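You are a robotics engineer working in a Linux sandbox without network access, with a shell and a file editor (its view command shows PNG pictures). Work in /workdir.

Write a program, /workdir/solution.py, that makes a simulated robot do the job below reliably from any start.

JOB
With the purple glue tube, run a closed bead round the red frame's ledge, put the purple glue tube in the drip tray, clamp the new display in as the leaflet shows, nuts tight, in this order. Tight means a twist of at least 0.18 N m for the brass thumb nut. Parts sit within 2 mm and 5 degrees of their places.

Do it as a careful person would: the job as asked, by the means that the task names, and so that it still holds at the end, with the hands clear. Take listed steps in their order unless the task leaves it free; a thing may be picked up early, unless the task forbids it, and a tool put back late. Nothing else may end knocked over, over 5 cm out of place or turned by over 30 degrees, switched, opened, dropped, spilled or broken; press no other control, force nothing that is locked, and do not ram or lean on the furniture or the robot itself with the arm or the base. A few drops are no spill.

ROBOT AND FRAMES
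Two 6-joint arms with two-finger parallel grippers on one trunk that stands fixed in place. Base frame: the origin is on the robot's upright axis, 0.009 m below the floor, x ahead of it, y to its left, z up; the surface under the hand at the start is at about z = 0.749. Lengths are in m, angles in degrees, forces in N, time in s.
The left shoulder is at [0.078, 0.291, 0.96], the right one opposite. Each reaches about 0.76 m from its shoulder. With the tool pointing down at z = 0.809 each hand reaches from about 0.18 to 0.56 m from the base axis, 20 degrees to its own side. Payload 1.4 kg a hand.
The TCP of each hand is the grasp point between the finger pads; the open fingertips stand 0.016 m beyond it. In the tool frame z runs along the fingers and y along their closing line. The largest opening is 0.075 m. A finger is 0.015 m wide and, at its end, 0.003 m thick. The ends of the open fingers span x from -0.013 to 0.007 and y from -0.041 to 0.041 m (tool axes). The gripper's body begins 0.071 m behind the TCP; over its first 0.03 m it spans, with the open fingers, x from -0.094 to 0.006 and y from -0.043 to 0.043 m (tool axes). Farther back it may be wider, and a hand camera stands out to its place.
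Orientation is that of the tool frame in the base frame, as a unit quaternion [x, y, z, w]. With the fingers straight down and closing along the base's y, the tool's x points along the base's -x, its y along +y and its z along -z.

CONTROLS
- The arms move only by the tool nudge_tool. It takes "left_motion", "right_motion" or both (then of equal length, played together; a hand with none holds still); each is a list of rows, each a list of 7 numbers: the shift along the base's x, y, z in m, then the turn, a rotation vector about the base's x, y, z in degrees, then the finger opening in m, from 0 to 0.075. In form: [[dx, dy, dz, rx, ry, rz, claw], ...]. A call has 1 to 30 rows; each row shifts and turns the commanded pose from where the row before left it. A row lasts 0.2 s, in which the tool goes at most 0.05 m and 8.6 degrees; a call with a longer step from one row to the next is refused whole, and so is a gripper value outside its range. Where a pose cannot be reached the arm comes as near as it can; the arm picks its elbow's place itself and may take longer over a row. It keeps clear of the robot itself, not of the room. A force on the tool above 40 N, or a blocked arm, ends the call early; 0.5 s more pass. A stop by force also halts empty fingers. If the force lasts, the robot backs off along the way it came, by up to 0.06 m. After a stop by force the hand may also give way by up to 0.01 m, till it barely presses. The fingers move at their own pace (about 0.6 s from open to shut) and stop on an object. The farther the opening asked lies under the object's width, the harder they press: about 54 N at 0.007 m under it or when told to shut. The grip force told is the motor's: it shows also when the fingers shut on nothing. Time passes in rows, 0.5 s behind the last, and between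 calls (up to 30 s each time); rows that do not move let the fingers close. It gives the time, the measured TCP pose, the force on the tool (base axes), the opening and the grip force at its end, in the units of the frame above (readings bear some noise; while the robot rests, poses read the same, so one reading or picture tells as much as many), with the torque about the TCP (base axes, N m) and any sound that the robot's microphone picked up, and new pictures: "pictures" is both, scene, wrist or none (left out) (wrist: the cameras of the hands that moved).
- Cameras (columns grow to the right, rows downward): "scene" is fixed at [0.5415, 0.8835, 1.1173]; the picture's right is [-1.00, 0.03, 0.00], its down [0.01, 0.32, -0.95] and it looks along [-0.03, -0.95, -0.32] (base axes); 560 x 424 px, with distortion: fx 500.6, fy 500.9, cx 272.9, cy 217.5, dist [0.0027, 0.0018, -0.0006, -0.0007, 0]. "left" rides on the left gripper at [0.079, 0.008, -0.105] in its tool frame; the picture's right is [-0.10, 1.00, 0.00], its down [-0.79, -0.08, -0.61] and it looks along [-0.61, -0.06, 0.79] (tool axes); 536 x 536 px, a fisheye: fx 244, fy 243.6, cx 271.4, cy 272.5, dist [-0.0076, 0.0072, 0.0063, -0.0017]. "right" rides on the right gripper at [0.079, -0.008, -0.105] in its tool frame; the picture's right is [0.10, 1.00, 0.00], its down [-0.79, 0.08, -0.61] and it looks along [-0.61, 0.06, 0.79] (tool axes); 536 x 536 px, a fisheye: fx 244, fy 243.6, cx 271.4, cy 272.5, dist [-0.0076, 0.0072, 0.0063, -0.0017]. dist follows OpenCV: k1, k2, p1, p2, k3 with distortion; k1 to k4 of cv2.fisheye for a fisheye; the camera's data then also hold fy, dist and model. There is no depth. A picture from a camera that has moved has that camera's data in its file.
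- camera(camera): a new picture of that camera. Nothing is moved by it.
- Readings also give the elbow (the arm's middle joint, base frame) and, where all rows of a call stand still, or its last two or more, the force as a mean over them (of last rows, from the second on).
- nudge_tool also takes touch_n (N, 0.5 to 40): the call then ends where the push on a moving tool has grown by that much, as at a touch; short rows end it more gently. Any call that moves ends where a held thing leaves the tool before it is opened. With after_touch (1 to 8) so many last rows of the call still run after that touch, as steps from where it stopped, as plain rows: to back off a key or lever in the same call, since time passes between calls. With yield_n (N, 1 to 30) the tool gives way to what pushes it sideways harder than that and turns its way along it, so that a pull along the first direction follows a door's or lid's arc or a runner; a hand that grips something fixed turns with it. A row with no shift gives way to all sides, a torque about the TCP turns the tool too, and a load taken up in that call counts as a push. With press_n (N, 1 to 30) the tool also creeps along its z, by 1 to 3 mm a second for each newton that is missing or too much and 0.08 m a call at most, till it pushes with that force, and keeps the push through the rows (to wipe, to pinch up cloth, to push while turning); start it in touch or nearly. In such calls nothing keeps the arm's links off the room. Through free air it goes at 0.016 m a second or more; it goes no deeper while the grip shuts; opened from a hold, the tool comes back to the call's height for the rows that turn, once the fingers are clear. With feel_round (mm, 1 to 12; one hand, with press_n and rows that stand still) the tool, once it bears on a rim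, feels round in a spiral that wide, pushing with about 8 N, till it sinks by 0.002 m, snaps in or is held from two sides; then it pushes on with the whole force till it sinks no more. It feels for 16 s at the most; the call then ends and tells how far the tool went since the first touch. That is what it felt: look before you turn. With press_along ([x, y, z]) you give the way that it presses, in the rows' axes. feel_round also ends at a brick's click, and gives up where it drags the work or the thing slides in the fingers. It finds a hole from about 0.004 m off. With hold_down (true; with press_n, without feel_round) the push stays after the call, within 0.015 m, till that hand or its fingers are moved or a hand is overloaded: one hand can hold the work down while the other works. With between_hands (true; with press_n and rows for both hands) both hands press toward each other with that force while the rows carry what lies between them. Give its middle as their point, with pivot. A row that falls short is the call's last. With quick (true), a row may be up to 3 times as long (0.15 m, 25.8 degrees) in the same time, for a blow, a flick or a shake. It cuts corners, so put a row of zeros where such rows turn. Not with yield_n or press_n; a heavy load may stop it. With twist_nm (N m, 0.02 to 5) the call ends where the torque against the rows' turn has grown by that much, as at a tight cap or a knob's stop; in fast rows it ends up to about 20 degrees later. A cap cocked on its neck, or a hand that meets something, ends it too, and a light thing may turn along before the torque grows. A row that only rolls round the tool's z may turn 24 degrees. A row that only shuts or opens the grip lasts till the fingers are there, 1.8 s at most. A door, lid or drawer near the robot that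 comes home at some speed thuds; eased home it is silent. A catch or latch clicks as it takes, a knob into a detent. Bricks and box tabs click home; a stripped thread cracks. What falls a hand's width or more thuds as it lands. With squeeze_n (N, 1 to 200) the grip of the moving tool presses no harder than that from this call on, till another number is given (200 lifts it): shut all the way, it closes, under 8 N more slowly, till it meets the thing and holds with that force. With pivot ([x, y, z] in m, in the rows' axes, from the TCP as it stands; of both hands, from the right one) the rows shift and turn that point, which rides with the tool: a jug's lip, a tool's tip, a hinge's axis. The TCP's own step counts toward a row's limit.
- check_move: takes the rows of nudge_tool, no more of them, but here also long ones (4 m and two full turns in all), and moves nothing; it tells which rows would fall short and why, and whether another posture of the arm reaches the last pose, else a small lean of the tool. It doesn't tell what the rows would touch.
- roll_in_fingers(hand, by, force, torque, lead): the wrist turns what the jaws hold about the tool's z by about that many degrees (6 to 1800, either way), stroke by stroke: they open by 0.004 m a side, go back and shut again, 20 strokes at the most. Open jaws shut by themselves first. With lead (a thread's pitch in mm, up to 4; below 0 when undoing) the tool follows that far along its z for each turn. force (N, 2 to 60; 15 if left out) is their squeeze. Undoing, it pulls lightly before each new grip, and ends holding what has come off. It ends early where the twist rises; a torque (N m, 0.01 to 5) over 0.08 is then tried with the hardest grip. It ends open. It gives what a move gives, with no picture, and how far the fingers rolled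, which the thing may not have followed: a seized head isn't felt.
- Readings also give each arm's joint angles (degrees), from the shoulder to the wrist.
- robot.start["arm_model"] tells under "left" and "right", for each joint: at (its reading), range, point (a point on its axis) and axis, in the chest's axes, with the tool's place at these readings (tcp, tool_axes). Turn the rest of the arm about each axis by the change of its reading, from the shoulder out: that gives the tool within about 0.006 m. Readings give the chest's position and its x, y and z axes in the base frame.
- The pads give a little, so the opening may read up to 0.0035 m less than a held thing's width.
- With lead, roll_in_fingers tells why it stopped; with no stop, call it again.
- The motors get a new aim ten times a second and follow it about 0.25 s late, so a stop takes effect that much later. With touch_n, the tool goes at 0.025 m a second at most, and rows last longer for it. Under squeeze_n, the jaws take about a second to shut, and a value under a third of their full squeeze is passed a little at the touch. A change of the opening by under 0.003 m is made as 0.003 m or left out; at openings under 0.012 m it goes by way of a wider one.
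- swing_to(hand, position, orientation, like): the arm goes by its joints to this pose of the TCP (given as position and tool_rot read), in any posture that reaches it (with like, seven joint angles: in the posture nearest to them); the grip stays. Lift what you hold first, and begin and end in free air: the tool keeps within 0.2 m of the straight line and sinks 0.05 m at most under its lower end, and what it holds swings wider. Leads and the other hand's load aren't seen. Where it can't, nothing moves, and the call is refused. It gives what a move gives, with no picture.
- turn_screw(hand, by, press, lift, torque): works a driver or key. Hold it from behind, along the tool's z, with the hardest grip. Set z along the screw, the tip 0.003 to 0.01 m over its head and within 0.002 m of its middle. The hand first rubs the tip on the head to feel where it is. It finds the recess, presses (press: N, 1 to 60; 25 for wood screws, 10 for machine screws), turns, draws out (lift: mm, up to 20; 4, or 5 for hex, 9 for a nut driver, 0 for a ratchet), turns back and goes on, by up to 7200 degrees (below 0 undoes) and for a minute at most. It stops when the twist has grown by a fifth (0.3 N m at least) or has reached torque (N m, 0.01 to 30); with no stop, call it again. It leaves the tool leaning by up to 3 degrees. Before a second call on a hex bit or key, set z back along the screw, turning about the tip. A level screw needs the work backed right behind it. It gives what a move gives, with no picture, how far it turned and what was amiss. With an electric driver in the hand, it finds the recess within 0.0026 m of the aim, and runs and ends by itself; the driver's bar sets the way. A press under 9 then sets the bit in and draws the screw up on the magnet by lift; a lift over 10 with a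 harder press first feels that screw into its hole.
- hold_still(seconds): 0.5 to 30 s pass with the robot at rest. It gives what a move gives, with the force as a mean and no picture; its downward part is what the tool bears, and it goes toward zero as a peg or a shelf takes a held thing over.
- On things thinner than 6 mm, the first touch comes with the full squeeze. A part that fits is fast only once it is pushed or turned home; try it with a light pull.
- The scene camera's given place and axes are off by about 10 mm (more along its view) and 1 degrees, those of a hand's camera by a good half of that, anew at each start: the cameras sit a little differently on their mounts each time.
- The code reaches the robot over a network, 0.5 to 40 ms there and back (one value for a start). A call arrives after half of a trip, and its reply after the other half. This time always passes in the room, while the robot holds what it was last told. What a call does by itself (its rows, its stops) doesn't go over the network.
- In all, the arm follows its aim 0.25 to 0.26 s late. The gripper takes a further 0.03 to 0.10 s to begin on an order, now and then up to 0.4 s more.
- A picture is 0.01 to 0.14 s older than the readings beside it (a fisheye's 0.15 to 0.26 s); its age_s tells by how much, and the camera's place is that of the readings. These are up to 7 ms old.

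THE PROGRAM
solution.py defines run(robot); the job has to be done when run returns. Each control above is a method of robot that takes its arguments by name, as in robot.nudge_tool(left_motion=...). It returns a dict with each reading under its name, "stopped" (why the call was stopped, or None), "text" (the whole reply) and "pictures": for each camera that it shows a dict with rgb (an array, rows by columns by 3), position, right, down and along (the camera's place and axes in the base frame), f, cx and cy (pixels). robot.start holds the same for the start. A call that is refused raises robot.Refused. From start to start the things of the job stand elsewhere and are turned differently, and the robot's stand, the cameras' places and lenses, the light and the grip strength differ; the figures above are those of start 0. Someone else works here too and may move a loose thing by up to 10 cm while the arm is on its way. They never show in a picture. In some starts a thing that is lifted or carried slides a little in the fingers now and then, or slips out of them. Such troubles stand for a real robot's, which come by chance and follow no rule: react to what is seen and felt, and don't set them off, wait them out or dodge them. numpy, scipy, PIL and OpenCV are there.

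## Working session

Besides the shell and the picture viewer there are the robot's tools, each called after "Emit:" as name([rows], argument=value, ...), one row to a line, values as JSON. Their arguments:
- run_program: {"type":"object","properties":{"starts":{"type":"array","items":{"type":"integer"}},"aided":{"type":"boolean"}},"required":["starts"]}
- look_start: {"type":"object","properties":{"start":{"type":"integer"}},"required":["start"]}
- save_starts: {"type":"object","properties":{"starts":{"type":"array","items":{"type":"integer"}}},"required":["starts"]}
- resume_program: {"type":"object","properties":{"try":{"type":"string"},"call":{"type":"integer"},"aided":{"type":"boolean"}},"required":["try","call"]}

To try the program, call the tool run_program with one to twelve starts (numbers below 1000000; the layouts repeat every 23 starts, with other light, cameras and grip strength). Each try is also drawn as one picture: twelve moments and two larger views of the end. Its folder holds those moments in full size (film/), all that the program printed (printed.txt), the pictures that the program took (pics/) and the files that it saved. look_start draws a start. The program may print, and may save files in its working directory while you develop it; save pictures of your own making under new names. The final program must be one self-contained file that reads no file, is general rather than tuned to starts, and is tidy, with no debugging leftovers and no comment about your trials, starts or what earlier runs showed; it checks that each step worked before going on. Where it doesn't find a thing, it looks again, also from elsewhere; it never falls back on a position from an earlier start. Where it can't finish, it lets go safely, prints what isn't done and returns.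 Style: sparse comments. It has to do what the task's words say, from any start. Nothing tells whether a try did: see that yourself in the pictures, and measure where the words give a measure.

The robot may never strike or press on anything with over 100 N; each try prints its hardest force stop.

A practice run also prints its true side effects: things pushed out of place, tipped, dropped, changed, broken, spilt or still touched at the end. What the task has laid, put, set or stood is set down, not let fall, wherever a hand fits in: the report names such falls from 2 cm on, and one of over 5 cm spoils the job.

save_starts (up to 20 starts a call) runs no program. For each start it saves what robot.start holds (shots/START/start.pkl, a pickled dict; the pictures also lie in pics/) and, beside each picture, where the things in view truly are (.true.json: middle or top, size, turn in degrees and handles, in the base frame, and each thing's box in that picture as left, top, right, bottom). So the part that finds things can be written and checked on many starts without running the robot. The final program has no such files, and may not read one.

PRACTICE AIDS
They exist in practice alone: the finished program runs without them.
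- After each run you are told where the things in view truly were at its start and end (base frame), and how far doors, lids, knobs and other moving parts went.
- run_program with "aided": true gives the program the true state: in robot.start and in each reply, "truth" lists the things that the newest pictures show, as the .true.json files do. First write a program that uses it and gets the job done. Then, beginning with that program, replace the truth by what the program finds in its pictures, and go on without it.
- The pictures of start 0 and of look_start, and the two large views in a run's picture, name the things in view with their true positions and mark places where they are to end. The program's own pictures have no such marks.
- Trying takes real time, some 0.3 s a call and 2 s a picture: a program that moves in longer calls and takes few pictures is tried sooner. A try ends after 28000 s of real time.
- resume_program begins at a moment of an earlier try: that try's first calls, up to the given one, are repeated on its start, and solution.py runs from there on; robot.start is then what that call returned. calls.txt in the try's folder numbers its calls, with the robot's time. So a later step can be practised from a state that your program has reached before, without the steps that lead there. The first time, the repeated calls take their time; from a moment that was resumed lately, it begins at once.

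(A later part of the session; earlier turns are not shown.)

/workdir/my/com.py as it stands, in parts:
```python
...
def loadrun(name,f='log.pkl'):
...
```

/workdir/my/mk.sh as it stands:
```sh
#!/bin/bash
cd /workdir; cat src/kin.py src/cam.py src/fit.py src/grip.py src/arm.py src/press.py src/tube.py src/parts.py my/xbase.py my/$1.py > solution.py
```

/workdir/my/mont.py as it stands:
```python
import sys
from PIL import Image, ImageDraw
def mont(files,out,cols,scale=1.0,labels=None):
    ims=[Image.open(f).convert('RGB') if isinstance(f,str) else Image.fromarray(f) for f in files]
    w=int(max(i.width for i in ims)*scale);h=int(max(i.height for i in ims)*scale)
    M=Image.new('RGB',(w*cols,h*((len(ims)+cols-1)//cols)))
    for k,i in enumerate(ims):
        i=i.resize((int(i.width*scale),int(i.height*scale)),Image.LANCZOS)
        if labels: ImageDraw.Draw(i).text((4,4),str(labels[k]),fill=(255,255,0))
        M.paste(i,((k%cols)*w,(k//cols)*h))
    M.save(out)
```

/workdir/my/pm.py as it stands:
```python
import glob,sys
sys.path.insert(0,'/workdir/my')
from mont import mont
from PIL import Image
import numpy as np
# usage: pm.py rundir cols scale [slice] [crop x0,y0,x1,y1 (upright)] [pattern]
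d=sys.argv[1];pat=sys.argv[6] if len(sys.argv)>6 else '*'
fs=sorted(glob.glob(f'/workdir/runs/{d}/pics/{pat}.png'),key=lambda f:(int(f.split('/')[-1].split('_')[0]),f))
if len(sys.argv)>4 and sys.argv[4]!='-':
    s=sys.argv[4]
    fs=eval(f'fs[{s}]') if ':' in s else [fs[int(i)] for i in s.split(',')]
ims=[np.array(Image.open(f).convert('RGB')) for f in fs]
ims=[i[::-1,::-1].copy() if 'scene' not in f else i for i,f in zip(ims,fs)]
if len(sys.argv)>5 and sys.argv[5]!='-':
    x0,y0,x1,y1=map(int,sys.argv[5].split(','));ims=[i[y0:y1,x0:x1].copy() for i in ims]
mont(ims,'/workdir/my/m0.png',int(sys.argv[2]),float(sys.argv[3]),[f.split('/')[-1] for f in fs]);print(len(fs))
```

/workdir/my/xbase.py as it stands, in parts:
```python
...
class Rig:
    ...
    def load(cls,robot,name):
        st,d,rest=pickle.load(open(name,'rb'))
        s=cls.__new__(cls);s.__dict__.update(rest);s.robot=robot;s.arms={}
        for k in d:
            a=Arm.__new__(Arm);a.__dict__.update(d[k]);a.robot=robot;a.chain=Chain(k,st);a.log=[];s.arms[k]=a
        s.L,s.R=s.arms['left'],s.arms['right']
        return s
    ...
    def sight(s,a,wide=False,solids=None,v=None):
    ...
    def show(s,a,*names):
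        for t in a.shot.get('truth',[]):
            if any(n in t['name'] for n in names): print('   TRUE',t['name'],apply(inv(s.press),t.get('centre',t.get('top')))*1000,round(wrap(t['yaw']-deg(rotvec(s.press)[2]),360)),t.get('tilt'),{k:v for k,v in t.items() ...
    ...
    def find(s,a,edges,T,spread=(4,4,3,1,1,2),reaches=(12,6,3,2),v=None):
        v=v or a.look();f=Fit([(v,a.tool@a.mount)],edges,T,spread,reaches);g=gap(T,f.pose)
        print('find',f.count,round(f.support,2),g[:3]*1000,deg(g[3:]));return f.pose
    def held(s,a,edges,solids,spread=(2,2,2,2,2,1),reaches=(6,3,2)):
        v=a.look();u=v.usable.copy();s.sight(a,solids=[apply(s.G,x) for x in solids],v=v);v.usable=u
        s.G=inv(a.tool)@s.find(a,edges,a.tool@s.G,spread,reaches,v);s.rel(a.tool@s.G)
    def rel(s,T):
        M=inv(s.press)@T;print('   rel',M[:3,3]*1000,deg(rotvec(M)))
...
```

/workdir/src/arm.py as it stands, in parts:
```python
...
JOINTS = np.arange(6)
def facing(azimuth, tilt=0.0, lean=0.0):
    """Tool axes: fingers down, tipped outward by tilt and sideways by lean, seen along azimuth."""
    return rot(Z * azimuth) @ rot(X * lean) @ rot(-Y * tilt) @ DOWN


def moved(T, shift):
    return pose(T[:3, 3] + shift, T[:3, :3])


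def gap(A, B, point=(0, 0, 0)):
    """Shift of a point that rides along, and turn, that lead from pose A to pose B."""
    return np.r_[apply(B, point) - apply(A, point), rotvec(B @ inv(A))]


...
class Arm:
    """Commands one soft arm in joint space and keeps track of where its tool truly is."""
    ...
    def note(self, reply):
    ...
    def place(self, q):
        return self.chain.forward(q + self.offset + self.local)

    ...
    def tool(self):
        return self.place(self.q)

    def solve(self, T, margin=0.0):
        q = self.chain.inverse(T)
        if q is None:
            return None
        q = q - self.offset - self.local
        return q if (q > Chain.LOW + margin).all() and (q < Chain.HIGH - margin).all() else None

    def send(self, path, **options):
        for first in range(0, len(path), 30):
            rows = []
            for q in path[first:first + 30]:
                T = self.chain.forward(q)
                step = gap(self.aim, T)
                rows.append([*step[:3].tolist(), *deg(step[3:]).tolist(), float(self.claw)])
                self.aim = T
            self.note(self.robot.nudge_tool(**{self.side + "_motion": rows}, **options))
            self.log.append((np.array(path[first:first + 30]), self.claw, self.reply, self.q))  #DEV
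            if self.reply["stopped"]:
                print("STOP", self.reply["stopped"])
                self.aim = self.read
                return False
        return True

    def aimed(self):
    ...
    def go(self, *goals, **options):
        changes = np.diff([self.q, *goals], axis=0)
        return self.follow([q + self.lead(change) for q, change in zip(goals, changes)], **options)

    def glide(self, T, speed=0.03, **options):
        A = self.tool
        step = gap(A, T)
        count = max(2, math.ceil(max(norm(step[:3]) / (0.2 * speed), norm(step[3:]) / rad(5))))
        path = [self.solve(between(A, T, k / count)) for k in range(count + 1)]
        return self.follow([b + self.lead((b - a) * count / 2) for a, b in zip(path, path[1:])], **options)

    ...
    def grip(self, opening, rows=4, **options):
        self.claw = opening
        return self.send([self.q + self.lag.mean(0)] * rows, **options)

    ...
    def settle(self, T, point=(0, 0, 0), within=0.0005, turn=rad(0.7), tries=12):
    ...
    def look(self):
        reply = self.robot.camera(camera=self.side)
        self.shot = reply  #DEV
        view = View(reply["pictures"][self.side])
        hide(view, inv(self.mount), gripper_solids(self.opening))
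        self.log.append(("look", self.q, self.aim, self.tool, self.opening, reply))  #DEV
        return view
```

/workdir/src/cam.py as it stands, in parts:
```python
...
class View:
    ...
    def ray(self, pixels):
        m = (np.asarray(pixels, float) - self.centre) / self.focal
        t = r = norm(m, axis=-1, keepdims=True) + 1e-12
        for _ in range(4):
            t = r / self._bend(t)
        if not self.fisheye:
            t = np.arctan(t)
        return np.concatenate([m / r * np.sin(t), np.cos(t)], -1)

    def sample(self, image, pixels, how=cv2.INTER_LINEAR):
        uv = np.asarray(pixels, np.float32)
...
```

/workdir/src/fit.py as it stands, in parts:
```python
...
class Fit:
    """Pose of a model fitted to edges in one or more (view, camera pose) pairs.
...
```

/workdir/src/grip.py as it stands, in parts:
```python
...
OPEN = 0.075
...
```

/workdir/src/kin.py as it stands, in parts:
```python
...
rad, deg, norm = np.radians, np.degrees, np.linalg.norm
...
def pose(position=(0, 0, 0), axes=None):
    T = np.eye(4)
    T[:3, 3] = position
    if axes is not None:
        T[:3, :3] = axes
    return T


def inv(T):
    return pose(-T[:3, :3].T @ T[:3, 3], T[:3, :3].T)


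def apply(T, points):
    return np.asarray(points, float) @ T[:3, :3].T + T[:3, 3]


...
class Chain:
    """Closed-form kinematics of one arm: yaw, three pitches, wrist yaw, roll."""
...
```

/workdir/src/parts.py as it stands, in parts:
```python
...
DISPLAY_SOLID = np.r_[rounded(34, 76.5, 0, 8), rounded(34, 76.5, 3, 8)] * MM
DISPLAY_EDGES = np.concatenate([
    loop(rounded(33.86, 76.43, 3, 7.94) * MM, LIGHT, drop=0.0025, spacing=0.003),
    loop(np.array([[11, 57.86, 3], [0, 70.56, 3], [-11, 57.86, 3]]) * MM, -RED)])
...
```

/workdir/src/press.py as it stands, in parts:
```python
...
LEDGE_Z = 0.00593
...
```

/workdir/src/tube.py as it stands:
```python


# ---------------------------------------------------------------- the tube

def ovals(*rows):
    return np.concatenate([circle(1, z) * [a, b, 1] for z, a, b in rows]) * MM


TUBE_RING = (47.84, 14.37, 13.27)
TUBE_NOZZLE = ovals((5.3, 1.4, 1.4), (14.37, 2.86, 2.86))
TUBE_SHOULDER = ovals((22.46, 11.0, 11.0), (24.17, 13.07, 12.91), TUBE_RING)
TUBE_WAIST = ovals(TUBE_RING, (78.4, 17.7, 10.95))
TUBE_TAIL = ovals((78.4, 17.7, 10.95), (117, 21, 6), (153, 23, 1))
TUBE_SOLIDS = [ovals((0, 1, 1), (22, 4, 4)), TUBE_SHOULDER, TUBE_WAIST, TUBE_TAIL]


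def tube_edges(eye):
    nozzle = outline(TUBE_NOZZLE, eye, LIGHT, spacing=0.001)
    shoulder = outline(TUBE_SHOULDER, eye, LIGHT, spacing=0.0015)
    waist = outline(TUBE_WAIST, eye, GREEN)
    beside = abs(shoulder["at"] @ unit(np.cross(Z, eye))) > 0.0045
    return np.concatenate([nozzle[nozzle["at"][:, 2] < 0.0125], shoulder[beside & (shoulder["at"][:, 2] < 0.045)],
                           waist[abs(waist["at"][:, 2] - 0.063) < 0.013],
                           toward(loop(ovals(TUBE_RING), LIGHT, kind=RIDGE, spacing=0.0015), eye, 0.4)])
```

Emit:
run_program(starts=[21], aided=true)

```text
start 21: the program ran to its end; ended at 76 s after 60 calls; force stops 0; side effects: none; picture: runs/018_start21/film.png
truly, at the start (base frame, m): purple glue tube middle [0.571, -0.009, 0.827], turned -19.0 degrees; red frame middle [0.411, 0.048, 0.754], turned -179.0 degrees; drip top [0.555, 0.175, 0.742], turned -73.0 degrees; new display middle [0.298, 0.295, 0.752], turned 179.0 degrees; rubber press pad middle [0.403, 0.293, 0.755], turned -91.0 degrees; clear press plate middle [0.541, -0.16, 0.768], turned 13.0 degrees; brass thumb nut middle [0.346, -0.326, 0.745], turned 74.0 degrees; brass thumb nut middle [0.286, -0.042, 0.745], turned 67.0 degrees; brass thumb nut middle [0.272, -0.234, 0.745], turned 43.0 degrees; brass thumb nut middle [0.314, 0.129, 0.745], turned 165.0 degrees; clamp rest middle [0.443, -0.187, 0.745], turned -93.0 degrees; display rest middle [0.348, 0.294, 0.745], turned -91.0 degrees; drip tray middle [0.555, 0.175, 0.747], turned -73.0 degrees; glue stand middle [0.571, -0.009, 0.769], turned -109.0 degrees; teal mister middle [0.448, -0.417, 0.793], turned -89.0 degrees; blue swab tube middle [0.548, -0.4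, 0.779], turned -89.0 degrees
truly, at the end (base frame, m): purple glue tube middle [0.571, -0.009, 0.827], turned -19.0 degrees; red frame middle [0.411, 0.048, 0.754], turned -179.0 degrees; drip top [0.555, 0.175, 0.742], turned -73.0 degrees; new display middle [0.314, 0.296, 0.752], turned 178.0 degrees; rubber press pad middle [0.403, 0.293, 0.755], turned -91.0 degrees; clear press plate middle [0.541, -0.16, 0.768], turned 13.0 degrees; brass thumb nut middle [0.346, -0.326, 0.745], turned 74.0 degrees; brass thumb nut middle [0.286, -0.042, 0.745], turned 67.0 degrees; brass thumb nut middle [0.272, -0.234, 0.745], turned 43.0 degrees; brass thumb nut middle [0.314, 0.129, 0.745], turned 165.0 degrees; clamp rest middle [0.443, -0.187, 0.745], turned -93.0 degrees; glue stand middle [0.571, -0.009, 0.769], turned -109.0 degrees; drip tray middle [0.555, 0.175, 0.747], turned -73.0 degrees; display rest middle [0.348, 0.294, 0.745], turned -91.0 degrees; teal mister middle [0.448, -0.417, 0.793], turned -89.0 degrees; leaflet middle [0.775, 0.076, 0.871], turned -97.0 degrees
sight right 450 0.99 [ -1.   -12.98  -7.25] [-4.38  2.55 -0.78]
sight right 438 0.98 [-3.2  -7.97 -0.93] [-1.01  1.22  1.65]
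sight right 432 0.97 [-1.13 -4.18 -5.41] [-0.18  1.29 -1.49]
sight left 447 0.98 [-1.99  0.96 -1.36] [ 0.42 -1.27  2.68]
sight left 447 0.99 [-5.86  2.22  0.26] [ 1.05  2.24 -1.13]
sight left 431 0.99 [ 3.2   1.29 -0.68] [0.17 0.33 2.23]
find 60 0.35 [-7.1   8.72 -3.32] [ 0.58  0.4  -2.34]
find 56 0.33 [-1.29 -1.38  3.54] [ 1.09  1.72 -0.19]
6
2
find 98 0.6 [-1.03 -1.79  2.47] [2.32 0.27 1.73]
12
[ 0.06 -0.03 -0.02  1.05 16.49  1.28]
0.045 0.1
[-0.48  0.12 15.38]
find 60 0.47 [-2.02 -1.62  0.69] [-0.48  0.38  0.48]
[-2.12 -1.86 14.62]
sight left 40 0.25 [-2.41  0.51 -6.9 ] [ 0.48  0.95 -1.09]
find 18 0.14 [-1.75 -0.8  -1.35] [-0.11  0.04 -0.56]
   rel [-1.87 -3.44 69.11] [-0.36 -0.1  -0.8 ]
sight right 129 0.61 [ 2.85 -3.99 -0.24] [ 0.84 -1.7   0.75]
sight left 83 0.49 [ 2.74 -1.64  7.78] [1.18 0.08 0.24]
find 63 0.48 [ 0.23  0.37 -5.35] [ 3.63 -1.37  0.32]
   rel [ 0.62 -0.51  9.96] [ 3.5  -1.6   0.25]
[[ 0.57  1.03  0.74  0.94  0.74  0.5 ]
 [-0.55 -1.29 -1.14 -0.84 -0.75 -0.5 ]]
```

```bash
cd /workdir && python my/pm.py 018_start21 4 0.75 '9:' ; python - <<'EOF'
exec(open('my/com.py').read())
st,d,r,V=loadrun('018_start21')
for v in V['left']:
    print([ (t['centre'],t['yaw']) for t in v.truth if t['name']=='new display'])
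EOF
```

```text
8
[([0.298, 0.295, 0.752], 179.0)]
[([0.298, 0.295, 0.752], 179.0)]
[([0.298, 0.295, 0.752], 179.0)]
[([0.298, 0.295, 0.752], 179.0)]
[([0.298, 0.295, 0.752], 179.0)]
[([0.299, 0.295, 0.752], 179.0)]
[([0.314, 0.296, 0.752], 178.0)]
[([0.314, 0.296, 0.752], 178.0)]
[([0.314, 0.296, 0.752], 178.0)]
```

View /workdir/my/m0.png

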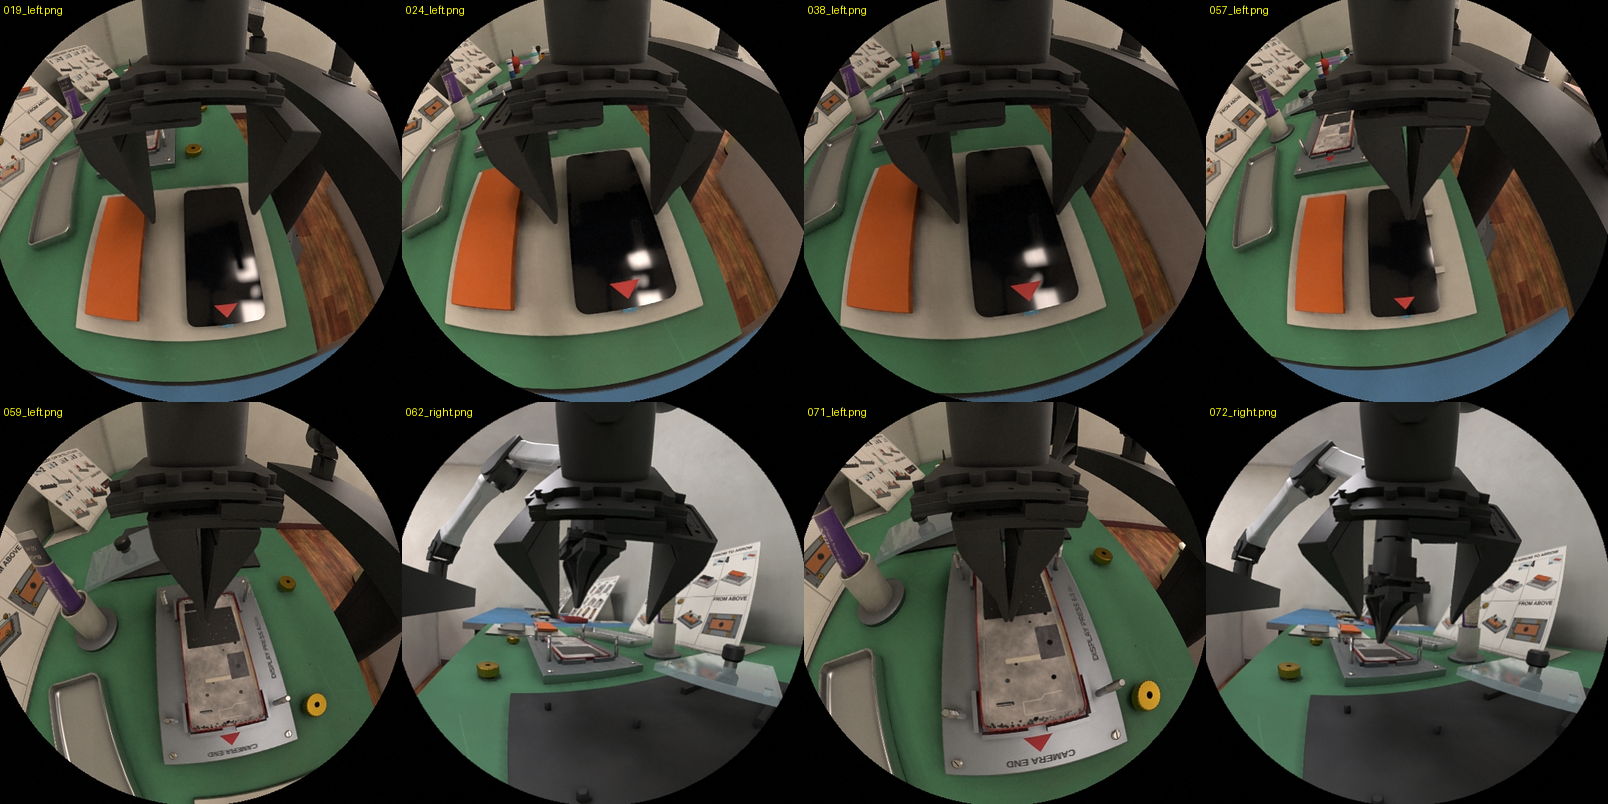

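```bash
cd /workdir && python - <<'EOF'
s=open('/workdir/src/arm.py').read()
s=s.replace('''        reply = self.robot.camera(camera=self.side)
''','''        for _ in range(4):
            before = self.q
            self.note(self.robot.hold_still(seconds=0.5))
            if abs(self.q - before).max() < rad(0.4):
                break
        reply = self.robot.camera(camera=self.side)
''')
open('/workdir/src/arm.py','w').write(s)
s=open('/workdir/my/xbase.py').read()
s=s.replace("f=Fit([(v,a.tool@a.mount)],edges,T,spread,reaches);g=gap(T,f.pose)","f=max((Fit([(v,a.tool@a.mount)],edges,moved(T,d),spread,reaches) for d in [(0,0,0),(.008,0,0),(-.008,0,0),(0,.008,0),(0,-.008,0)][:5 if reaches[0]>10 else 1]),key=lambda f:f.count);g=gap(T,f.pose)")
s=s.replace("deg(g[3:]));return f.pose","deg(g[3:]));assert f.support>.4;return f.pose")
open('/workdir/my/xbase.py','w').write(s)
EOF
my/mk.sh e12
```

```text
(no output)
```

Emit:
run_program(starts=[21], aided=true)

```text
start 21: the program ran to its end; ended at 85 s after 71 calls; force stops 0; side effects: dp display is still touched; picture: runs/019_start21/film.png
truly, at the start (base frame, m): purple glue tube middle [0.571, -0.009, 0.827], turned -19.0 degrees; red frame middle [0.411, 0.048, 0.754], turned -179.0 degrees; drip top [0.555, 0.175, 0.742], turned -73.0 degrees; new display middle [0.298, 0.295, 0.752], turned 179.0 degrees; rubber press pad middle [0.403, 0.293, 0.755], turned -91.0 degrees; clear press plate middle [0.541, -0.16, 0.768], turned 13.0 degrees; brass thumb nut middle [0.346, -0.326, 0.745], turned 74.0 degrees; brass thumb nut middle [0.286, -0.042, 0.745], turned 67.0 degrees; brass thumb nut middle [0.272, -0.234, 0.745], turned 43.0 degrees; brass thumb nut middle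 [0.314, 0.129, 0.745], turned 165.0 degrees; clamp rest middle [0.443, -0.187, 0.745], turned -93.0 degrees; display rest middle [0.348, 0.294, 0.745], turned -91.0 degrees; drip tray middle [0.555, 0.175, 0.747], turned -73.0 degrees; glue stand middle [0.571, -0.009, 0.769], turned -109.0 degrees; teal mister middle [0.448, -0.417, 0.793], turned -89.0 degrees; blue swab tube middle [0.548, -0.4, 0.779], turned -89.0 degrees
truly, at the end (base frame, m): purple glue tube middle [0.571, -0.009, 0.827], turned -19.0 degrees; red frame middle [0.411, 0.048, 0.754], turned -179.0 degrees; drip top [0.555, 0.175, 0.742], turned -73.0 degrees; new display middle [0.41, 0.047, 0.767], turned -179.0 degrees; rubber press pad middle [0.403, 0.293, 0.755], turned -91.0 degrees; clear press plate middle [0.541, -0.16, 0.768], turned 13.0 degrees; brass thumb nut middle [0.346, -0.326, 0.745], turned 74.0 degrees; brass thumb nut middle [0.286, -0.042, 0.745], turned 67.0 degrees; brass thumb nut middle [0.272, -0.234, 0.745], turned 43.0 degrees; brass thumb nut middle [0.314, 0.129, 0.745], turned 165.0 degrees; clamp rest middle [0.443, -0.187, 0.745], turned -93.0 degrees; glue stand middle [0.571, -0.009, 0.769], turned -109.0 degrees; drip tray middle [0.555, 0.175, 0.747], turned -73.0 degrees; display rest middle [0.348, 0.294, 0.745], turned -91.0 degrees; teal mister middle [0.448, -0.417, 0.793], turned -89.0 degrees; blue swab tube middle [0.548, -0.4, 0.779], turned -89.0 degrees
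sight right 449 0.98 [ -0.03 -12.11  -6.03] [-4.32  2.3   0.11]
sight right 448 0.98 [-0.46 -5.08 -3.46] [ 0.08  0.41 -0.11]
sight right 426 0.96 [-1.5  -5.22 -2.77] [-0.36  0.53  0.01]
sight left 454 1.0 [-3.62 -1.19 -0.79] [ 0.57 -1.17  2.34]
sight left 451 0.99 [2.7  0.82 0.53] [-0.21  0.01  0.07]
sight left 428 0.99 [ 1.41  0.46 -0.88] [ 0.51 -0.01  0.16]
find 150 0.88 [-3.53  2.54 -2.3 ] [ 1.02  0.26 -0.37]
find 164 0.96 [-0.19 -1.46  0.47] [-0.09  0.2  -0.06]
5
7
find 163 0.96 [-0.08  0.27  0.3 ] [ 0.03 -0.09  0.06]
0
[ 0.15  0.09  0.3   1.34  1.19 -6.97]
0.0673 7.2
[ 0.33 -0.05 14.76]
find 144 0.96 [-0.47 -0.27  0.04] [-0.22  0.07 -0.01]
[ 0.04 -0.51 14.71]
sight left 140 0.99 [ 1.49 -0.48 -0.26] [0.4  0.58 0.34]
find 149 0.99 [0.48 0.06 0.11] [ 0.09 -0.33  0.05]
   rel [-0.08 -1.59 68.42] [-0.26  0.04  0.14]
sight right 181 0.85 [1.67 4.11 1.22] [0.72 0.82 0.42]
sight left 154 0.97 [-1.33  0.37  0.43] [-0.18  0.15 -0.  ]
find 119 0.8 [0.17 0.12 0.41] [ 0.35  0.13 -0.19]
   rel [-0.93 -0.55 15.98] [-0.07  0.06 -0.34]
[[ 0.55  0.87  0.68  0.95  0.76  0.49]
 [-0.55 -1.33 -1.15 -0.74 -0.75 -0.5 ]]
```

```bash
cd /workdir && tail -2 runs/019_start21/calls.txt; cat > my/e13.py <<'EOF'
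FROM='019_start21/log.pkl'
def main(g,a,b,robot):
    goal=g.press@pose(Z*LEDGE_Z);P=g.press[:3,3]
    b.go(b.solve(pose(P+(-.06,-.075,.035),facing(rad(40),rad(30)))),speed=.4);g.sight(b)
    h=lambda:g.held(a,DISPLAY_EDGES,[DISPLAY_SOLID],(.3,.3,.3,.5,.2,.2),(3,2))
    print(a.settle(moved(goal@inv(g.G),Z*.005),g.G[:3,3],turn=rad(.3)));h()
    print(a.settle(moved(goal@inv(g.G),Z*.0035),g.G[:3,3],within=np.array([3e-4,3e-4,1e-3]),turn=rad([.5,.5,.2])));h();b.look()
    print(a.settle(moved(goal@inv(g.G),Z*.003),g.G[:3,3],within=np.array([3e-4,3e-4,1e-3]),turn=rad([.5,.5,.2])));h();b.look()
    a.grip(OPEN);b.look();h();g.show(a,'new dis','red fr')
    a.glide(moved(a.tool,Z*.04));b.look();g.sight(a);g.rel(g.find(a,DISPLAY_EDGES,goal,reaches=(4,3,2)));g.show(a,'new dis','red fr')
EOF
my/mk.sh e13
```

```text
70 85.2 s hold_still
71 85.2 s camera
```

Emit:
resume_program(try="019_start21", call=71, aided=true)

```text
start 21: the program crashed; ended at 142 s after 62 calls; force stops 0; side effects: none; picture: runs/020_start21/film.png
truly, at the start (base frame, m): purple glue tube middle [0.571, -0.009, 0.827], turned -19.0 degrees; red frame middle [0.411, 0.048, 0.754], turned -179.0 degrees; drip top [0.555, 0.175, 0.742], turned -73.0 degrees; new display middle [0.298, 0.295, 0.752], turned 179.0 degrees; rubber press pad middle [0.403, 0.293, 0.755], turned -91.0 degrees; clear press plate middle [0.541, -0.16, 0.768], turned 13.0 degrees; brass thumb nut middle [0.346, -0.326, 0.745], turned 74.0 degrees; brass thumb nut middle [0.286, -0.042, 0.745], turned 67.0 degrees; brass thumb nut middle [0.272, -0.234, 0.745], turned 43.0 degrees; brass thumb nut middle [0.314, 0.129, 0.745], turned 165.0 degrees; clamp rest middle [0.443, -0.187, 0.745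], turned -93.0 degrees; display rest middle [0.348, 0.294, 0.745], turned -91.0 degrees; drip tray middle [0.555, 0.175, 0.747], turned -73.0 degrees; glue stand middle [0.571, -0.009, 0.769], turned -109.0 degrees; teal mister middle [0.448, -0.417, 0.793], turned -89.0 degrees; blue swab tube middle [0.548, -0.4, 0.779], turned -89.0 degrees
truly, at the end (base frame, m): purple glue tube middle [0.571, -0.009, 0.827], turned -19.0 degrees; red frame middle [0.411, 0.047, 0.754], turned -179.0 degrees; drip top [0.555, 0.175, 0.742], turned -73.0 degrees; new display middle [0.404, 0.041, 0.758], turned -169.0 degrees; rubber press pad middle [0.403, 0.293, 0.755], turned -91.0 degrees; clear press plate middle [0.541, -0.16, 0.768], turned 13.0 degrees; brass thumb nut middle [0.346, -0.326, 0.745], turned 74.0 degrees; brass thumb nut middle [0.286, -0.042, 0.745], turned 67.0 degrees; brass thumb nut middle [0.272, -0.234, 0.745], turned 43.0 degrees; brass thumb nut middle [0.314, 0.129, 0.745], turned 165.0 degrees; clamp rest middle [0.443, -0.187, 0.745], turned -93.0 degrees; glue stand middle [0.571, -0.009, 0.769], turned -109.0 degrees; drip tray middle [0.555, 0.175, 0.747], turned -73.0 degrees; display rest middle [0.348, 0.294, 0.745], turned -91.0 degrees; leaflet middle [0.775, 0.076, 0.871], turned -97.0 degrees
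sight right 149 0.84 [ 6.15  0.43 -2.91] [0.44 0.28 0.76]
12
sight left 152 0.97 [ 0.52  0.67 -0.43] [0.22 0.02 0.01]
find 133 0.89 [-0.22 -0.06 -0.01] [-0.04 -0.    0.22]
   rel [ 2.34 -0.83 14.46] [-0.16 -0.68  0.07]
12
sight left 151 0.97 [ 0.14 -0.52  0.2 ] [-0.1   0.09  0.12]
find 118 0.78 [ 0.03 -0.05 -0.28] [-0.2  -0.02 -0.11]
   rel [-0.87 -0.71  9.11] [-0.36  0.25  0.28]
12
sight left 154 0.97 [ 0.25  1.22 -0.17] [ 0.44 -0.01 -0.03]
find 140 0.92 [-0.03  0.04 -0.17] [1.47 0.28 0.05]
   rel [-4.52 -5.93  6.94] [0.09 0.21 9.14]
sight left 156 0.98 [ 0.09 -0.25  0.49] [ 0.04  0.   -0.05]
find 72 0.42 [ 0.67  0.67 -0.32] [ 0.35 -0.05  0.14]
   rel [-5.35 -6.23  6.81] [ 0.25  0.29 10.59]
   TRUE red frame [ 0. -0.  4.] -180 180 {}
   TRUE new display [-4.1  -5.93  8.  ] -171 180 {}
sight left 161 0.96 [ 1.19 -0.06 -1.42] [-0.01 -0.09  0.23]
find 54 0.33 [ 0.74 -0.21  2.14] [-0.02 -0.24  0.02]
Traceback (most recent call last):
  File "solution.py", line 692, in run
    try: main(g,g.L,g.R,robot)
         ~~~~^^^^^^^^^^^^^^^^^
  File "solution.py", line 703, in main
    a.glide(moved(a.tool,Z*.04));b.look();g.sight(a);g.rel(g.find(a,DISPLAY_EDGES,goal,reaches=(4,3,2)));g.show(a,'new dis','red fr')
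                                                           ~~~~~~^^^^^^^^^^^^^^^^^^^^^^^^^^^^^^^^^^^^^^
  File "solution.py", line 684, in find
    print('find',f.count,round(f.support,2),g[:3]*1000,deg(g[3:]));assert f.support>.4;return f.pose
                                                                          ^^^^^^^^^^^^
AssertionError
```

```bash
cd /workdir && cat > my/pl.py <<'EOF'
exec(open('my/com.py').read())
st,d,r=pickle.load(open(f'runs/{sys.argv[1]}/log.pkl','rb'));side=sys.argv[2]
a=Arm.__new__(Arm);a.__dict__.update(d[side]);a.chain=Chain(side,st) if 'arm_model' in st else Chain(side,pickle.load(open(f"shots/{sys.argv[1].split('start')[1]}/start.pkl",'rb')))
q=None;out=[]
for k,l in enumerate(d[side]['log']):
    if isinstance(l[0],str): out.append('look');continue
    if q is not None:
        c=l[0]-q;pk=c[abs(c).argmax(0),JOINTS]
        out.append(f"{k} n{len(c)} pk {deg(pk).round(1)} mv {deg(l[3]-q)} at {(apply(inv(r['press']),a.place(l[3])[:3,3])*1000).round(1)}")
    q=l[3]
print('\n'.join(eval(f'out[{sys.argv[3]}]')));print(deg(a.stick),deg(a.lag))
EOF
python my/pl.py 020_start21 left :; python my/pm.py 020_start21 4 0.9 '-8:' 68,150,468,536
```

```text
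1 n4 pk [ 0.   1.8 -0.2  0.6  0.  -1.2] mv [ 0.   -0.04  0.01 -0.07  0.04 -0.05] at [ 3.8 -0.4 27.8]
2 n4 pk [ 0.   2.1 -0.2  0.9 -0.9 -1.2] mv [0. 0. 0. 0. 0. 0.] at [ 3.8 -0.4 27.8]
3 n4 pk [ 0.   2.3 -0.2  1.  -0.9 -1.4] mv [0. 0. 0. 0. 0. 0.] at [ 3.8 -0.4 27.8]
4 n4 pk [ 0.   2.5 -0.2  1.2 -1.  -1.5] mv [0. 0. 0. 0. 0. 0.] at [ 3.8 -0.4 27.8]
5 n4 pk [ 0.   2.7 -0.2  1.3 -1.1 -1.7] mv [0. 0. 0. 0. 0. 0.] at [ 3.8 -0.4 27.8]
6 n4 pk [ 0.   2.9 -0.2  1.4 -1.2 -1.8] mv [0. 0. 0. 0. 0. 0.] at [ 3.8 -0.4 27.8]
7 n4 pk [ 0.   3.1 -0.2  1.5 -1.2 -2. ] mv [0. 0. 0. 0. 0. 0.] at [ 3.8 -0.4 27.8]
8 n4 pk [ 0.   3.1 -0.2  1.7 -1.3 -2.1] mv [0. 0. 0. 0. 0. 0.] at [ 3.8 -0.4 27.8]
9 n4 pk [ 0.   3.1 -0.2  1.8 -1.4 -2.3] mv [0. 0. 0. 0. 0. 0.] at [ 3.8 -0.4 27.8]
10 n4 pk [ 0.   3.1 -0.2  1.9 -1.5 -2.4] mv [0. 0. 0. 0. 0. 0.] at [ 3.8 -0.4 27.8]
11 n4 pk [ 0.   3.1 -0.2  2.  -1.5 -2.6] mv [0. 0. 0. 0. 0. 0.] at [ 3.8 -0.4 27.8]
look
13 n4 pk [ 0.   3.1 -0.2  0.1 -2.2  0.8] mv [ 0.    0.03 -0.04  0.07 -0.01  0.2 ] at [ 3.8 -0.3 27.8]
14 n4 pk [ 0.   3.1 -0.2  0.1 -2.4 -2.7] mv [ 0.    0.67  0.04 -0.05 -0.66 -0.8 ] at [ 0.3 -0.3 22.4]
15 n4 pk [ 0.  -0.2 -0.2  0.1  2.   2.5] mv [ 0.    0.01 -0.   -0.01  0.   -0.06] at [ 0.2 -0.3 22.3]
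16 n4 pk [ 0.  -0.2 -0.2  0.1  2.2  2.8] mv [0. 0. 0. 0. 0. 0.] at [ 0.2 -0.3 22.3]
17 n4 pk [ 0.  -0.2 -0.2  0.1  2.4  2.9] mv [ 0.   -0.01 -0.01  0.07  0.02 -0.07] at [ 0.  -0.1 22.4]
18 n4 pk [ 0.  -0.2 -0.2 -0.9  2.6  2.9] mv [ 0.   -0.01  0.01 -0.06 -0.03  0.12] at [ 0.2 -0.3 22.4]
19 n4 pk [ 0.  -0.2 -0.2  0.1  2.8  2.9] mv [ 0.   -0.    0.    0.07  0.18  0.12] at [ 0.5  0.3 22.5]
20 n4 pk [ 0.  -0.2 -0.2 -1.   2.6  2.9] mv [ 0.    0.   -0.   -0.   -0.    0.19] at [ 0.6  0.3 22.6]
21 n4 pk [ 0.  -0.2 -0.2 -1.1  2.8  2.7] mv [ 0.   -0.    0.    0.    0.01  0.07] at [ 0.7  0.3 22.6]
22 n4 pk [ 0.  -0.2 -0.2 -1.2  2.9  2.7] mv [0. 0. 0. 0. 0. 0.] at [ 0.7  0.3 22.6]
23 n4 pk [ 0.  -0.2 -0.2 -1.3  3.   2.9] mv [0. 0. 0. 0. 0. 0.] at [ 0.7  0.3 22.6]
24 n4 pk [ 0.  -0.2 -0.2 -1.4  3.   2.9] mv [0. 0. 0. 0. 0. 0.] at [ 0.7  0.3 22.6]
look
26 n4 pk [ 0.  -0.2 -0.2  0.1  3.   2.9] mv [0. 0. 0. 0. 0. 0.] at [ 0.7  0.3 22.6]
27 n4 pk [ 0.  -0.2 -0.2  0.1  3.   2.9] mv [0. 0. 0. 0. 0. 0.] at [ 0.7  0.3 22.6]
28 n4 pk [ 0.  -0.2 -0.2  0.1  3.   2.9] mv [ 0.    0.1  -0.08  0.23  0.8   0.95] at [ 2.3  2.6 22.7]
29 n4 pk [ 0.  -0.2 -0.2 -1.8 -2.7 -2.9] mv [ 0.    0.1  -0.19  0.   -0.48 -1.73] at [ 0.7  1.  22.3]
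30 n4 pk [ 0.  -0.2 -0.2  0.1  0.   2.9] mv [ 0.    0.02 -0.01 -0.01 -0.33 -0.8 ] at [-0.5  0.2 22. ]
31 n4 pk [ 0.  -0.2 -0.2  0.1  3.   2.9] mv [ 0.01  0.19 -0.19  0.09 -0.95 -1.34] at [-3.2 -1.9 20.9]
32 n4 pk [ 0.  -0.2 -0.2  0.1  3.   2.9] mv [ 0.    0.02 -0.03 -0.21 -0.11 -1.18] at [-3.6 -2.9 20.6]
33 n4 pk [ 0.  -1.5 -0.2  2.   3.   2.9] mv [ 0.   -0.06  0.03 -0.2  -0.   -0.9 ] at [-3.6 -3.5 20.9]
34 n4 pk [ 0.  -0.2 -0.2  2.2  3.   2.9] mv [ 0.    0.04  0.   -0.24  0.05 -0.91] at [-3.5 -4.1 20.5]
35 n4 pk [ 0.  -1.5 -0.2  2.5  3.   2.9] mv [ 0.02 -0.05  0.01 -0.21 -0.02 -0.95] at [-3.5 -4.8 20.7]
36 n4 pk [ 0.  -0.2 -0.2  2.7  3.   2.9] mv [ 0.    0.01  0.03 -0.31  0.03 -1.18] at [-3.5 -5.5 20.4]
37 n4 pk [ 0.  -1.4 -0.2  3.   3.   2.9] mv [ 0.   -0.05  0.01 -0.15  0.1  -0.78] at [-3.3 -5.9 20.7]
look
39 n4 pk [ 0.  -0.2 -0.3  0.1  0.  -0. ] mv [ 0.    0.05 -0.03  0.02 -0.23 -1.3 ] at [-4.7 -6.5 20.4]
look
41 n8 pk [-0.  -5.  -4.1  7.5 -0.  -0.1] mv [ 0.22 -1.86 -1.96  4.1  -0.73 -1.29] at [-6.  -7.1 42.6]
look
look
[[0.16 2.94 0.6  2.24 4.02 4.03]
 [0.35 0.45 0.9  1.06 1.11 1.66]] [[ 0.55  0.87  0.68  0.95  0.76  0.49]
 [-0.55 -1.33 -1.15 -0.74 -0.75 -0.5 ]]
8
```

View /workdir/my/m0.png

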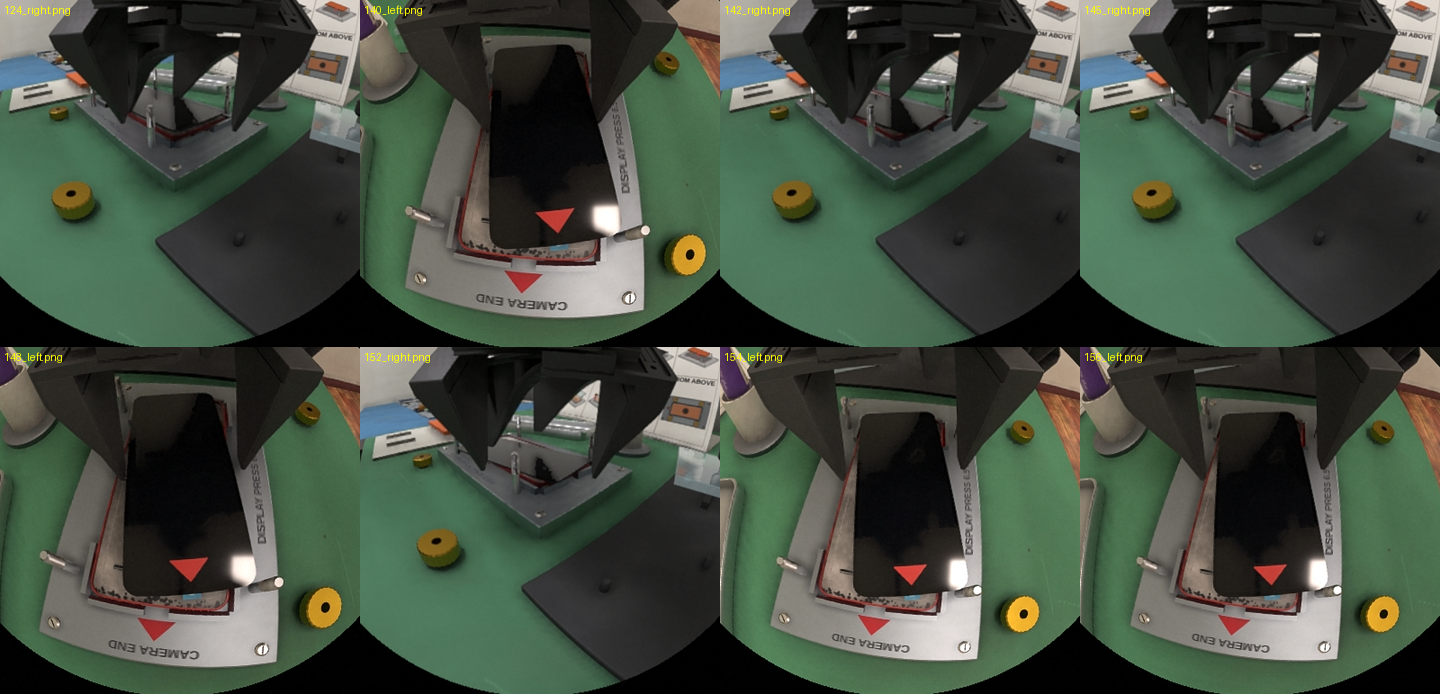

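```bash
cd /workdir && python - <<'EOF'
import pickle
st,d,r=pickle.load(open('runs/020_start21/log.pkl','rb'))
keys=('clock','left_','right_','chest','left joints','right joints')
for side in d:
  for k,l in enumerate(d[side]['log']):
    if not isinstance(l[0],str):
        t=[x for x in l[2]['text'].split('\n') if not x.startswith(keys)]
        if t and (k<4 or k>36 or k in(14,28,29,31)): print(side,k,l[2]['clock'],t)
print(l[-1].keys(), d['left']['log'][1][2].keys())
EOF
```

```text
left 1 91.2 ['left hand out of reach, approached as far as the arm can: row 2 (row 2: the arm would meet the other arm; short by 0.011 m and 2.0 degrees)']
left 2 92.1 ['left hand out of reach, approached as far as the arm can: row 2 (row 2: the arm would meet the other arm; short by 0.014 m and 2.0 degrees)']
left 3 93.0 ['left hand out of reach, approached as far as the arm can: row 2 (row 2: the arm would meet the other arm; short by 0.015 m and 3.0 degrees)']
left 14 103.3 ['left hand out of reach, approached as far as the arm can: row 2 (row 2: the arm would meet the other arm; short by 0.011 m and 2.0 degrees)']
left 29 119.9 ['left hand out of reach, approached as far as the arm can: row 3 (row 3: the arm would meet the other arm; short by 0.009 m and 4.0 degrees)']
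left 37 130.4 ['left hand out of reach, approached as far as the arm can: row 2 (row 2: the arm would meet the other arm; short by 0.01 m and 3.0 degrees)']
right 0 87.9 ['right hand out of reach, approached as far as the arm can: row 11 (row 11: the arm would meet the other arm; short by 0.008 m and 2.0 degrees)']
dict_keys(['stopped', 'text', 'taken', 'truth', 'pictures']) dict_keys(['stopped', 'text', 'clock', 'left_position', 'left_tool_rot', 'left_contact_force', 'left_moment', 'left_opening', 'left_finger_force', 'left_joint angles', 'left_elbow', 'left hand out of reach, approached as far as the arm can', 'right_position', 'right_tool_rot', 'right_contact_force', 'right_moment', 'right_opening', 'right_finger_force', 'right_joint angles', 'right_elbow', "left joints allow a turn about the tool's z of", 'chest position', 'chest axes', 'truth', 'pictures'])
```

```bash
cd /workdir && python - <<'EOF'
s=open('/workdir/src/arm.py').read()
s=s.replace('''            if self.reply["stopped"]:
                print("STOP", self.reply["stopped"])
                self.aim = self.read
                return False
        return True
''','''            if self.reply["stopped"] or "out of reach" in self.reply["text"]:
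                print("STOP", self.reply["stopped"], [t for t in self.reply["text"].split("\\n") if "reach" in t])  #DEV
                self.rejoin()
                return False
        return True

    def rejoin(self):
        """Make the commanded pose known again after a move was cut short."""
        self.aim = self.read
        try:
            self.note(self.robot.swing_to(hand=self.side, position=self.reply[self.side + "_position"],
                                          orientation=self.reply[self.side + "_tool_rot"],
                                          like=self.reply[self.side + "_joint angles"]))
        except self.robot.Refused as why:
            print("swing refused", why)  #DEV
''')
open('/workdir/src/arm.py','w').write(s)
EOF
cat > my/e13.py <<'EOF'
FROM='019_start21/log.pkl'
def main(g,a,b,robot):
    goal=g.press@pose(Z*LEDGE_Z);P=g.press[:3,3]
    q=a.q;c=a.reply['clock'];a.rejoin();print('rejoin',deg(a.q-q),a.reply['clock']-c,a.reply['text'][:200])
    h=lambda:g.held(a,DISPLAY_EDGES,[DISPLAY_SOLID],(.3,.3,.3,.5,.2,.2),(3,2))
    print(a.settle(moved(goal@inv(g.G),Z*.005),g.G[:3,3],turn=rad(.3)));h()
    print(a.settle(moved(goal@inv(g.G),Z*.0035),g.G[:3,3],within=np.array([3e-4,3e-4,1e-3]),turn=rad([.5,.5,.2])));h();b.look()
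    print(a.settle(moved(goal@inv(g.G),Z*.003),g.G[:3,3],within=np.array([3e-4,3e-4,1e-3]),turn=rad([.5,.5,.2])));h();b.look()
    a.grip(OPEN);b.look();h();g.show(a,'new dis','red fr')
    a.glide(moved(a.tool,Z*.04));b.look();g.sight(a);g.rel(g.find(a,DISPLAY_EDGES,goal,reaches=(4,3,2)));g.show(a,'new dis','red fr')
EOF
my/mk.sh e13
```

```text
(no output)
```

Emit:
resume_program(try="019_start21", call=71, aided=true)

```text
start 21: the program ran to its end; ended at 122 s after 40 calls; force stops 0; side effects: none; picture: runs/021_start21/film.png
truly, at the start (base frame, m): purple glue tube middle [0.571, -0.009, 0.827], turned -19.0 degrees; red frame middle [0.411, 0.048, 0.754], turned -179.0 degrees; drip top [0.555, 0.175, 0.742], turned -73.0 degrees; new display middle [0.298, 0.295, 0.752], turned 179.0 degrees; rubber press pad middle [0.403, 0.293, 0.755], turned -91.0 degrees; clear press plate middle [0.541, -0.16, 0.768], turned 13.0 degrees; brass thumb nut middle [0.346, -0.326, 0.745], turned 74.0 degrees; brass thumb nut middle [0.286, -0.042, 0.745], turned 67.0 degrees; brass thumb nut middle [0.272, -0.234, 0.745], turned 43.0 degrees; brass thumb nut middle [0.314, 0.129, 0.745], turned 165.0 degrees; clamp rest middle [0.443, -0.187, 0.745], turned -93.0 degrees; display rest middle [0.348, 0.294, 0.745], turned -91.0 degrees; drip tray middle [0.555, 0.175, 0.747], turned -73.0 degrees; glue stand middle [0.571, -0.009, 0.769], turned -109.0 degrees; teal mister middle [0.448, -0.417, 0.793], turned -89.0 degrees; blue swab tube middle [0.548, -0.4, 0.779], turned -89.0 degrees
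truly, at the end (base frame, m): purple glue tube middle [0.571, -0.009, 0.827], turned -19.0 degrees; red frame middle [0.41, 0.048, 0.754], turned -179.0 degrees; drip top [0.555, 0.175, 0.742], turned -73.0 degrees; new display middle [0.41, 0.048, 0.756], turned -179.0 degrees; rubber press pad middle [0.403, 0.293, 0.755], turned -91.0 degrees; clear press plate middle [0.541, -0.16, 0.768], turned 13.0 degrees; brass thumb nut middle [0.346, -0.326, 0.745], turned 74.0 degrees; brass thumb nut middle [0.286, -0.042, 0.745], turned 67.0 degrees; brass thumb nut middle [0.272, -0.234, 0.745], turned 43.0 degrees; brass thumb nut middle [0.314, 0.129, 0.745], turned 165.0 degrees; clamp rest middle [0.443, -0.187, 0.745], turned -93.0 degrees; glue stand middle [0.571, -0.009, 0.769], turned -109.0 degrees; drip tray middle [0.555, 0.175, 0.747], turned -73.0 degrees; display rest middle [0.348, 0.294, 0.745], turned -91.0 degrees; teal mister middle [0.448, -0.417, 0.793], turned -89.0 degrees; leaflet middle [0.775, 0.076, 0.871], turned -97.0 degrees
rejoin [ 0.   -0.06 -0.01  0.01 -0.11 -0.03] 1.8000000000000114 clock: 85.9
left_position: [0.412, 0.0443, 0.7808]
left_tool_rot: [0.715, 0.699, -0.016, 0.003]
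left_contact_force: [-1.5, 0.3, -0.5]
left_moment: [0.02, 0.0, -0.02]
left_opening: 0.0673
left_finger_f
4
sight left 151 0.97 [ 0.62  0.48 -0.42] [ 0.08 -0.02  0.05]
find 117 0.78 [-0.09  0.03 -0.22] [-0.21 -0.02  0.08]
   rel [ 0.46  0.3  10.71] [-0.14 -0.08  0.07]
1
sight left 151 0.97 [0.18 0.03 0.04] [0.06 0.05 0.01]
find 115 0.77 [0.03 0.02 0.01] [ 0.01 -0.    0.01]
   rel [ 0.15  0.09 10.38] [-0.22  0.05  0.09]
12
sight left 151 0.97 [-0.54  0.37 -0.38] [ 0.15  0.21 -0.11]
find 121 0.81 [-0.1  -0.05 -0.19] [-0.14 -0.01  0.07]
   rel [-0.25  0.18  9.09] [-0.33  0.12  0.03]
sight left 152 0.97 [-0.01 -0.23  0.04] [-0.    0.02  0.02]
find 103 0.61 [-0.6   0.22 -0.74] [-0.42 -0.03 -0.09]
   rel [-0.78  0.38  8.38] [-0.72  0.05 -0.08]
   TRUE red frame [-1.    0.02  4.  ] -180 180 {}
   TRUE new display [-1.    0.02  6.  ] -180 180 {}
sight left 166 0.96 [ 0.23 -0.24 -0.31] [-0.05  0.02  0.19]
find 136 0.8 [-0.8   0.3   0.58] [0.72 0.08 0.09]
   rel [-0.8   0.32  6.51] [0.72 0.07 0.09]
   TRUE red frame [-1.    0.02  4.  ] -180 180 {}
   TRUE new display [-1.    0.02  6.  ] -180 180 {}
```

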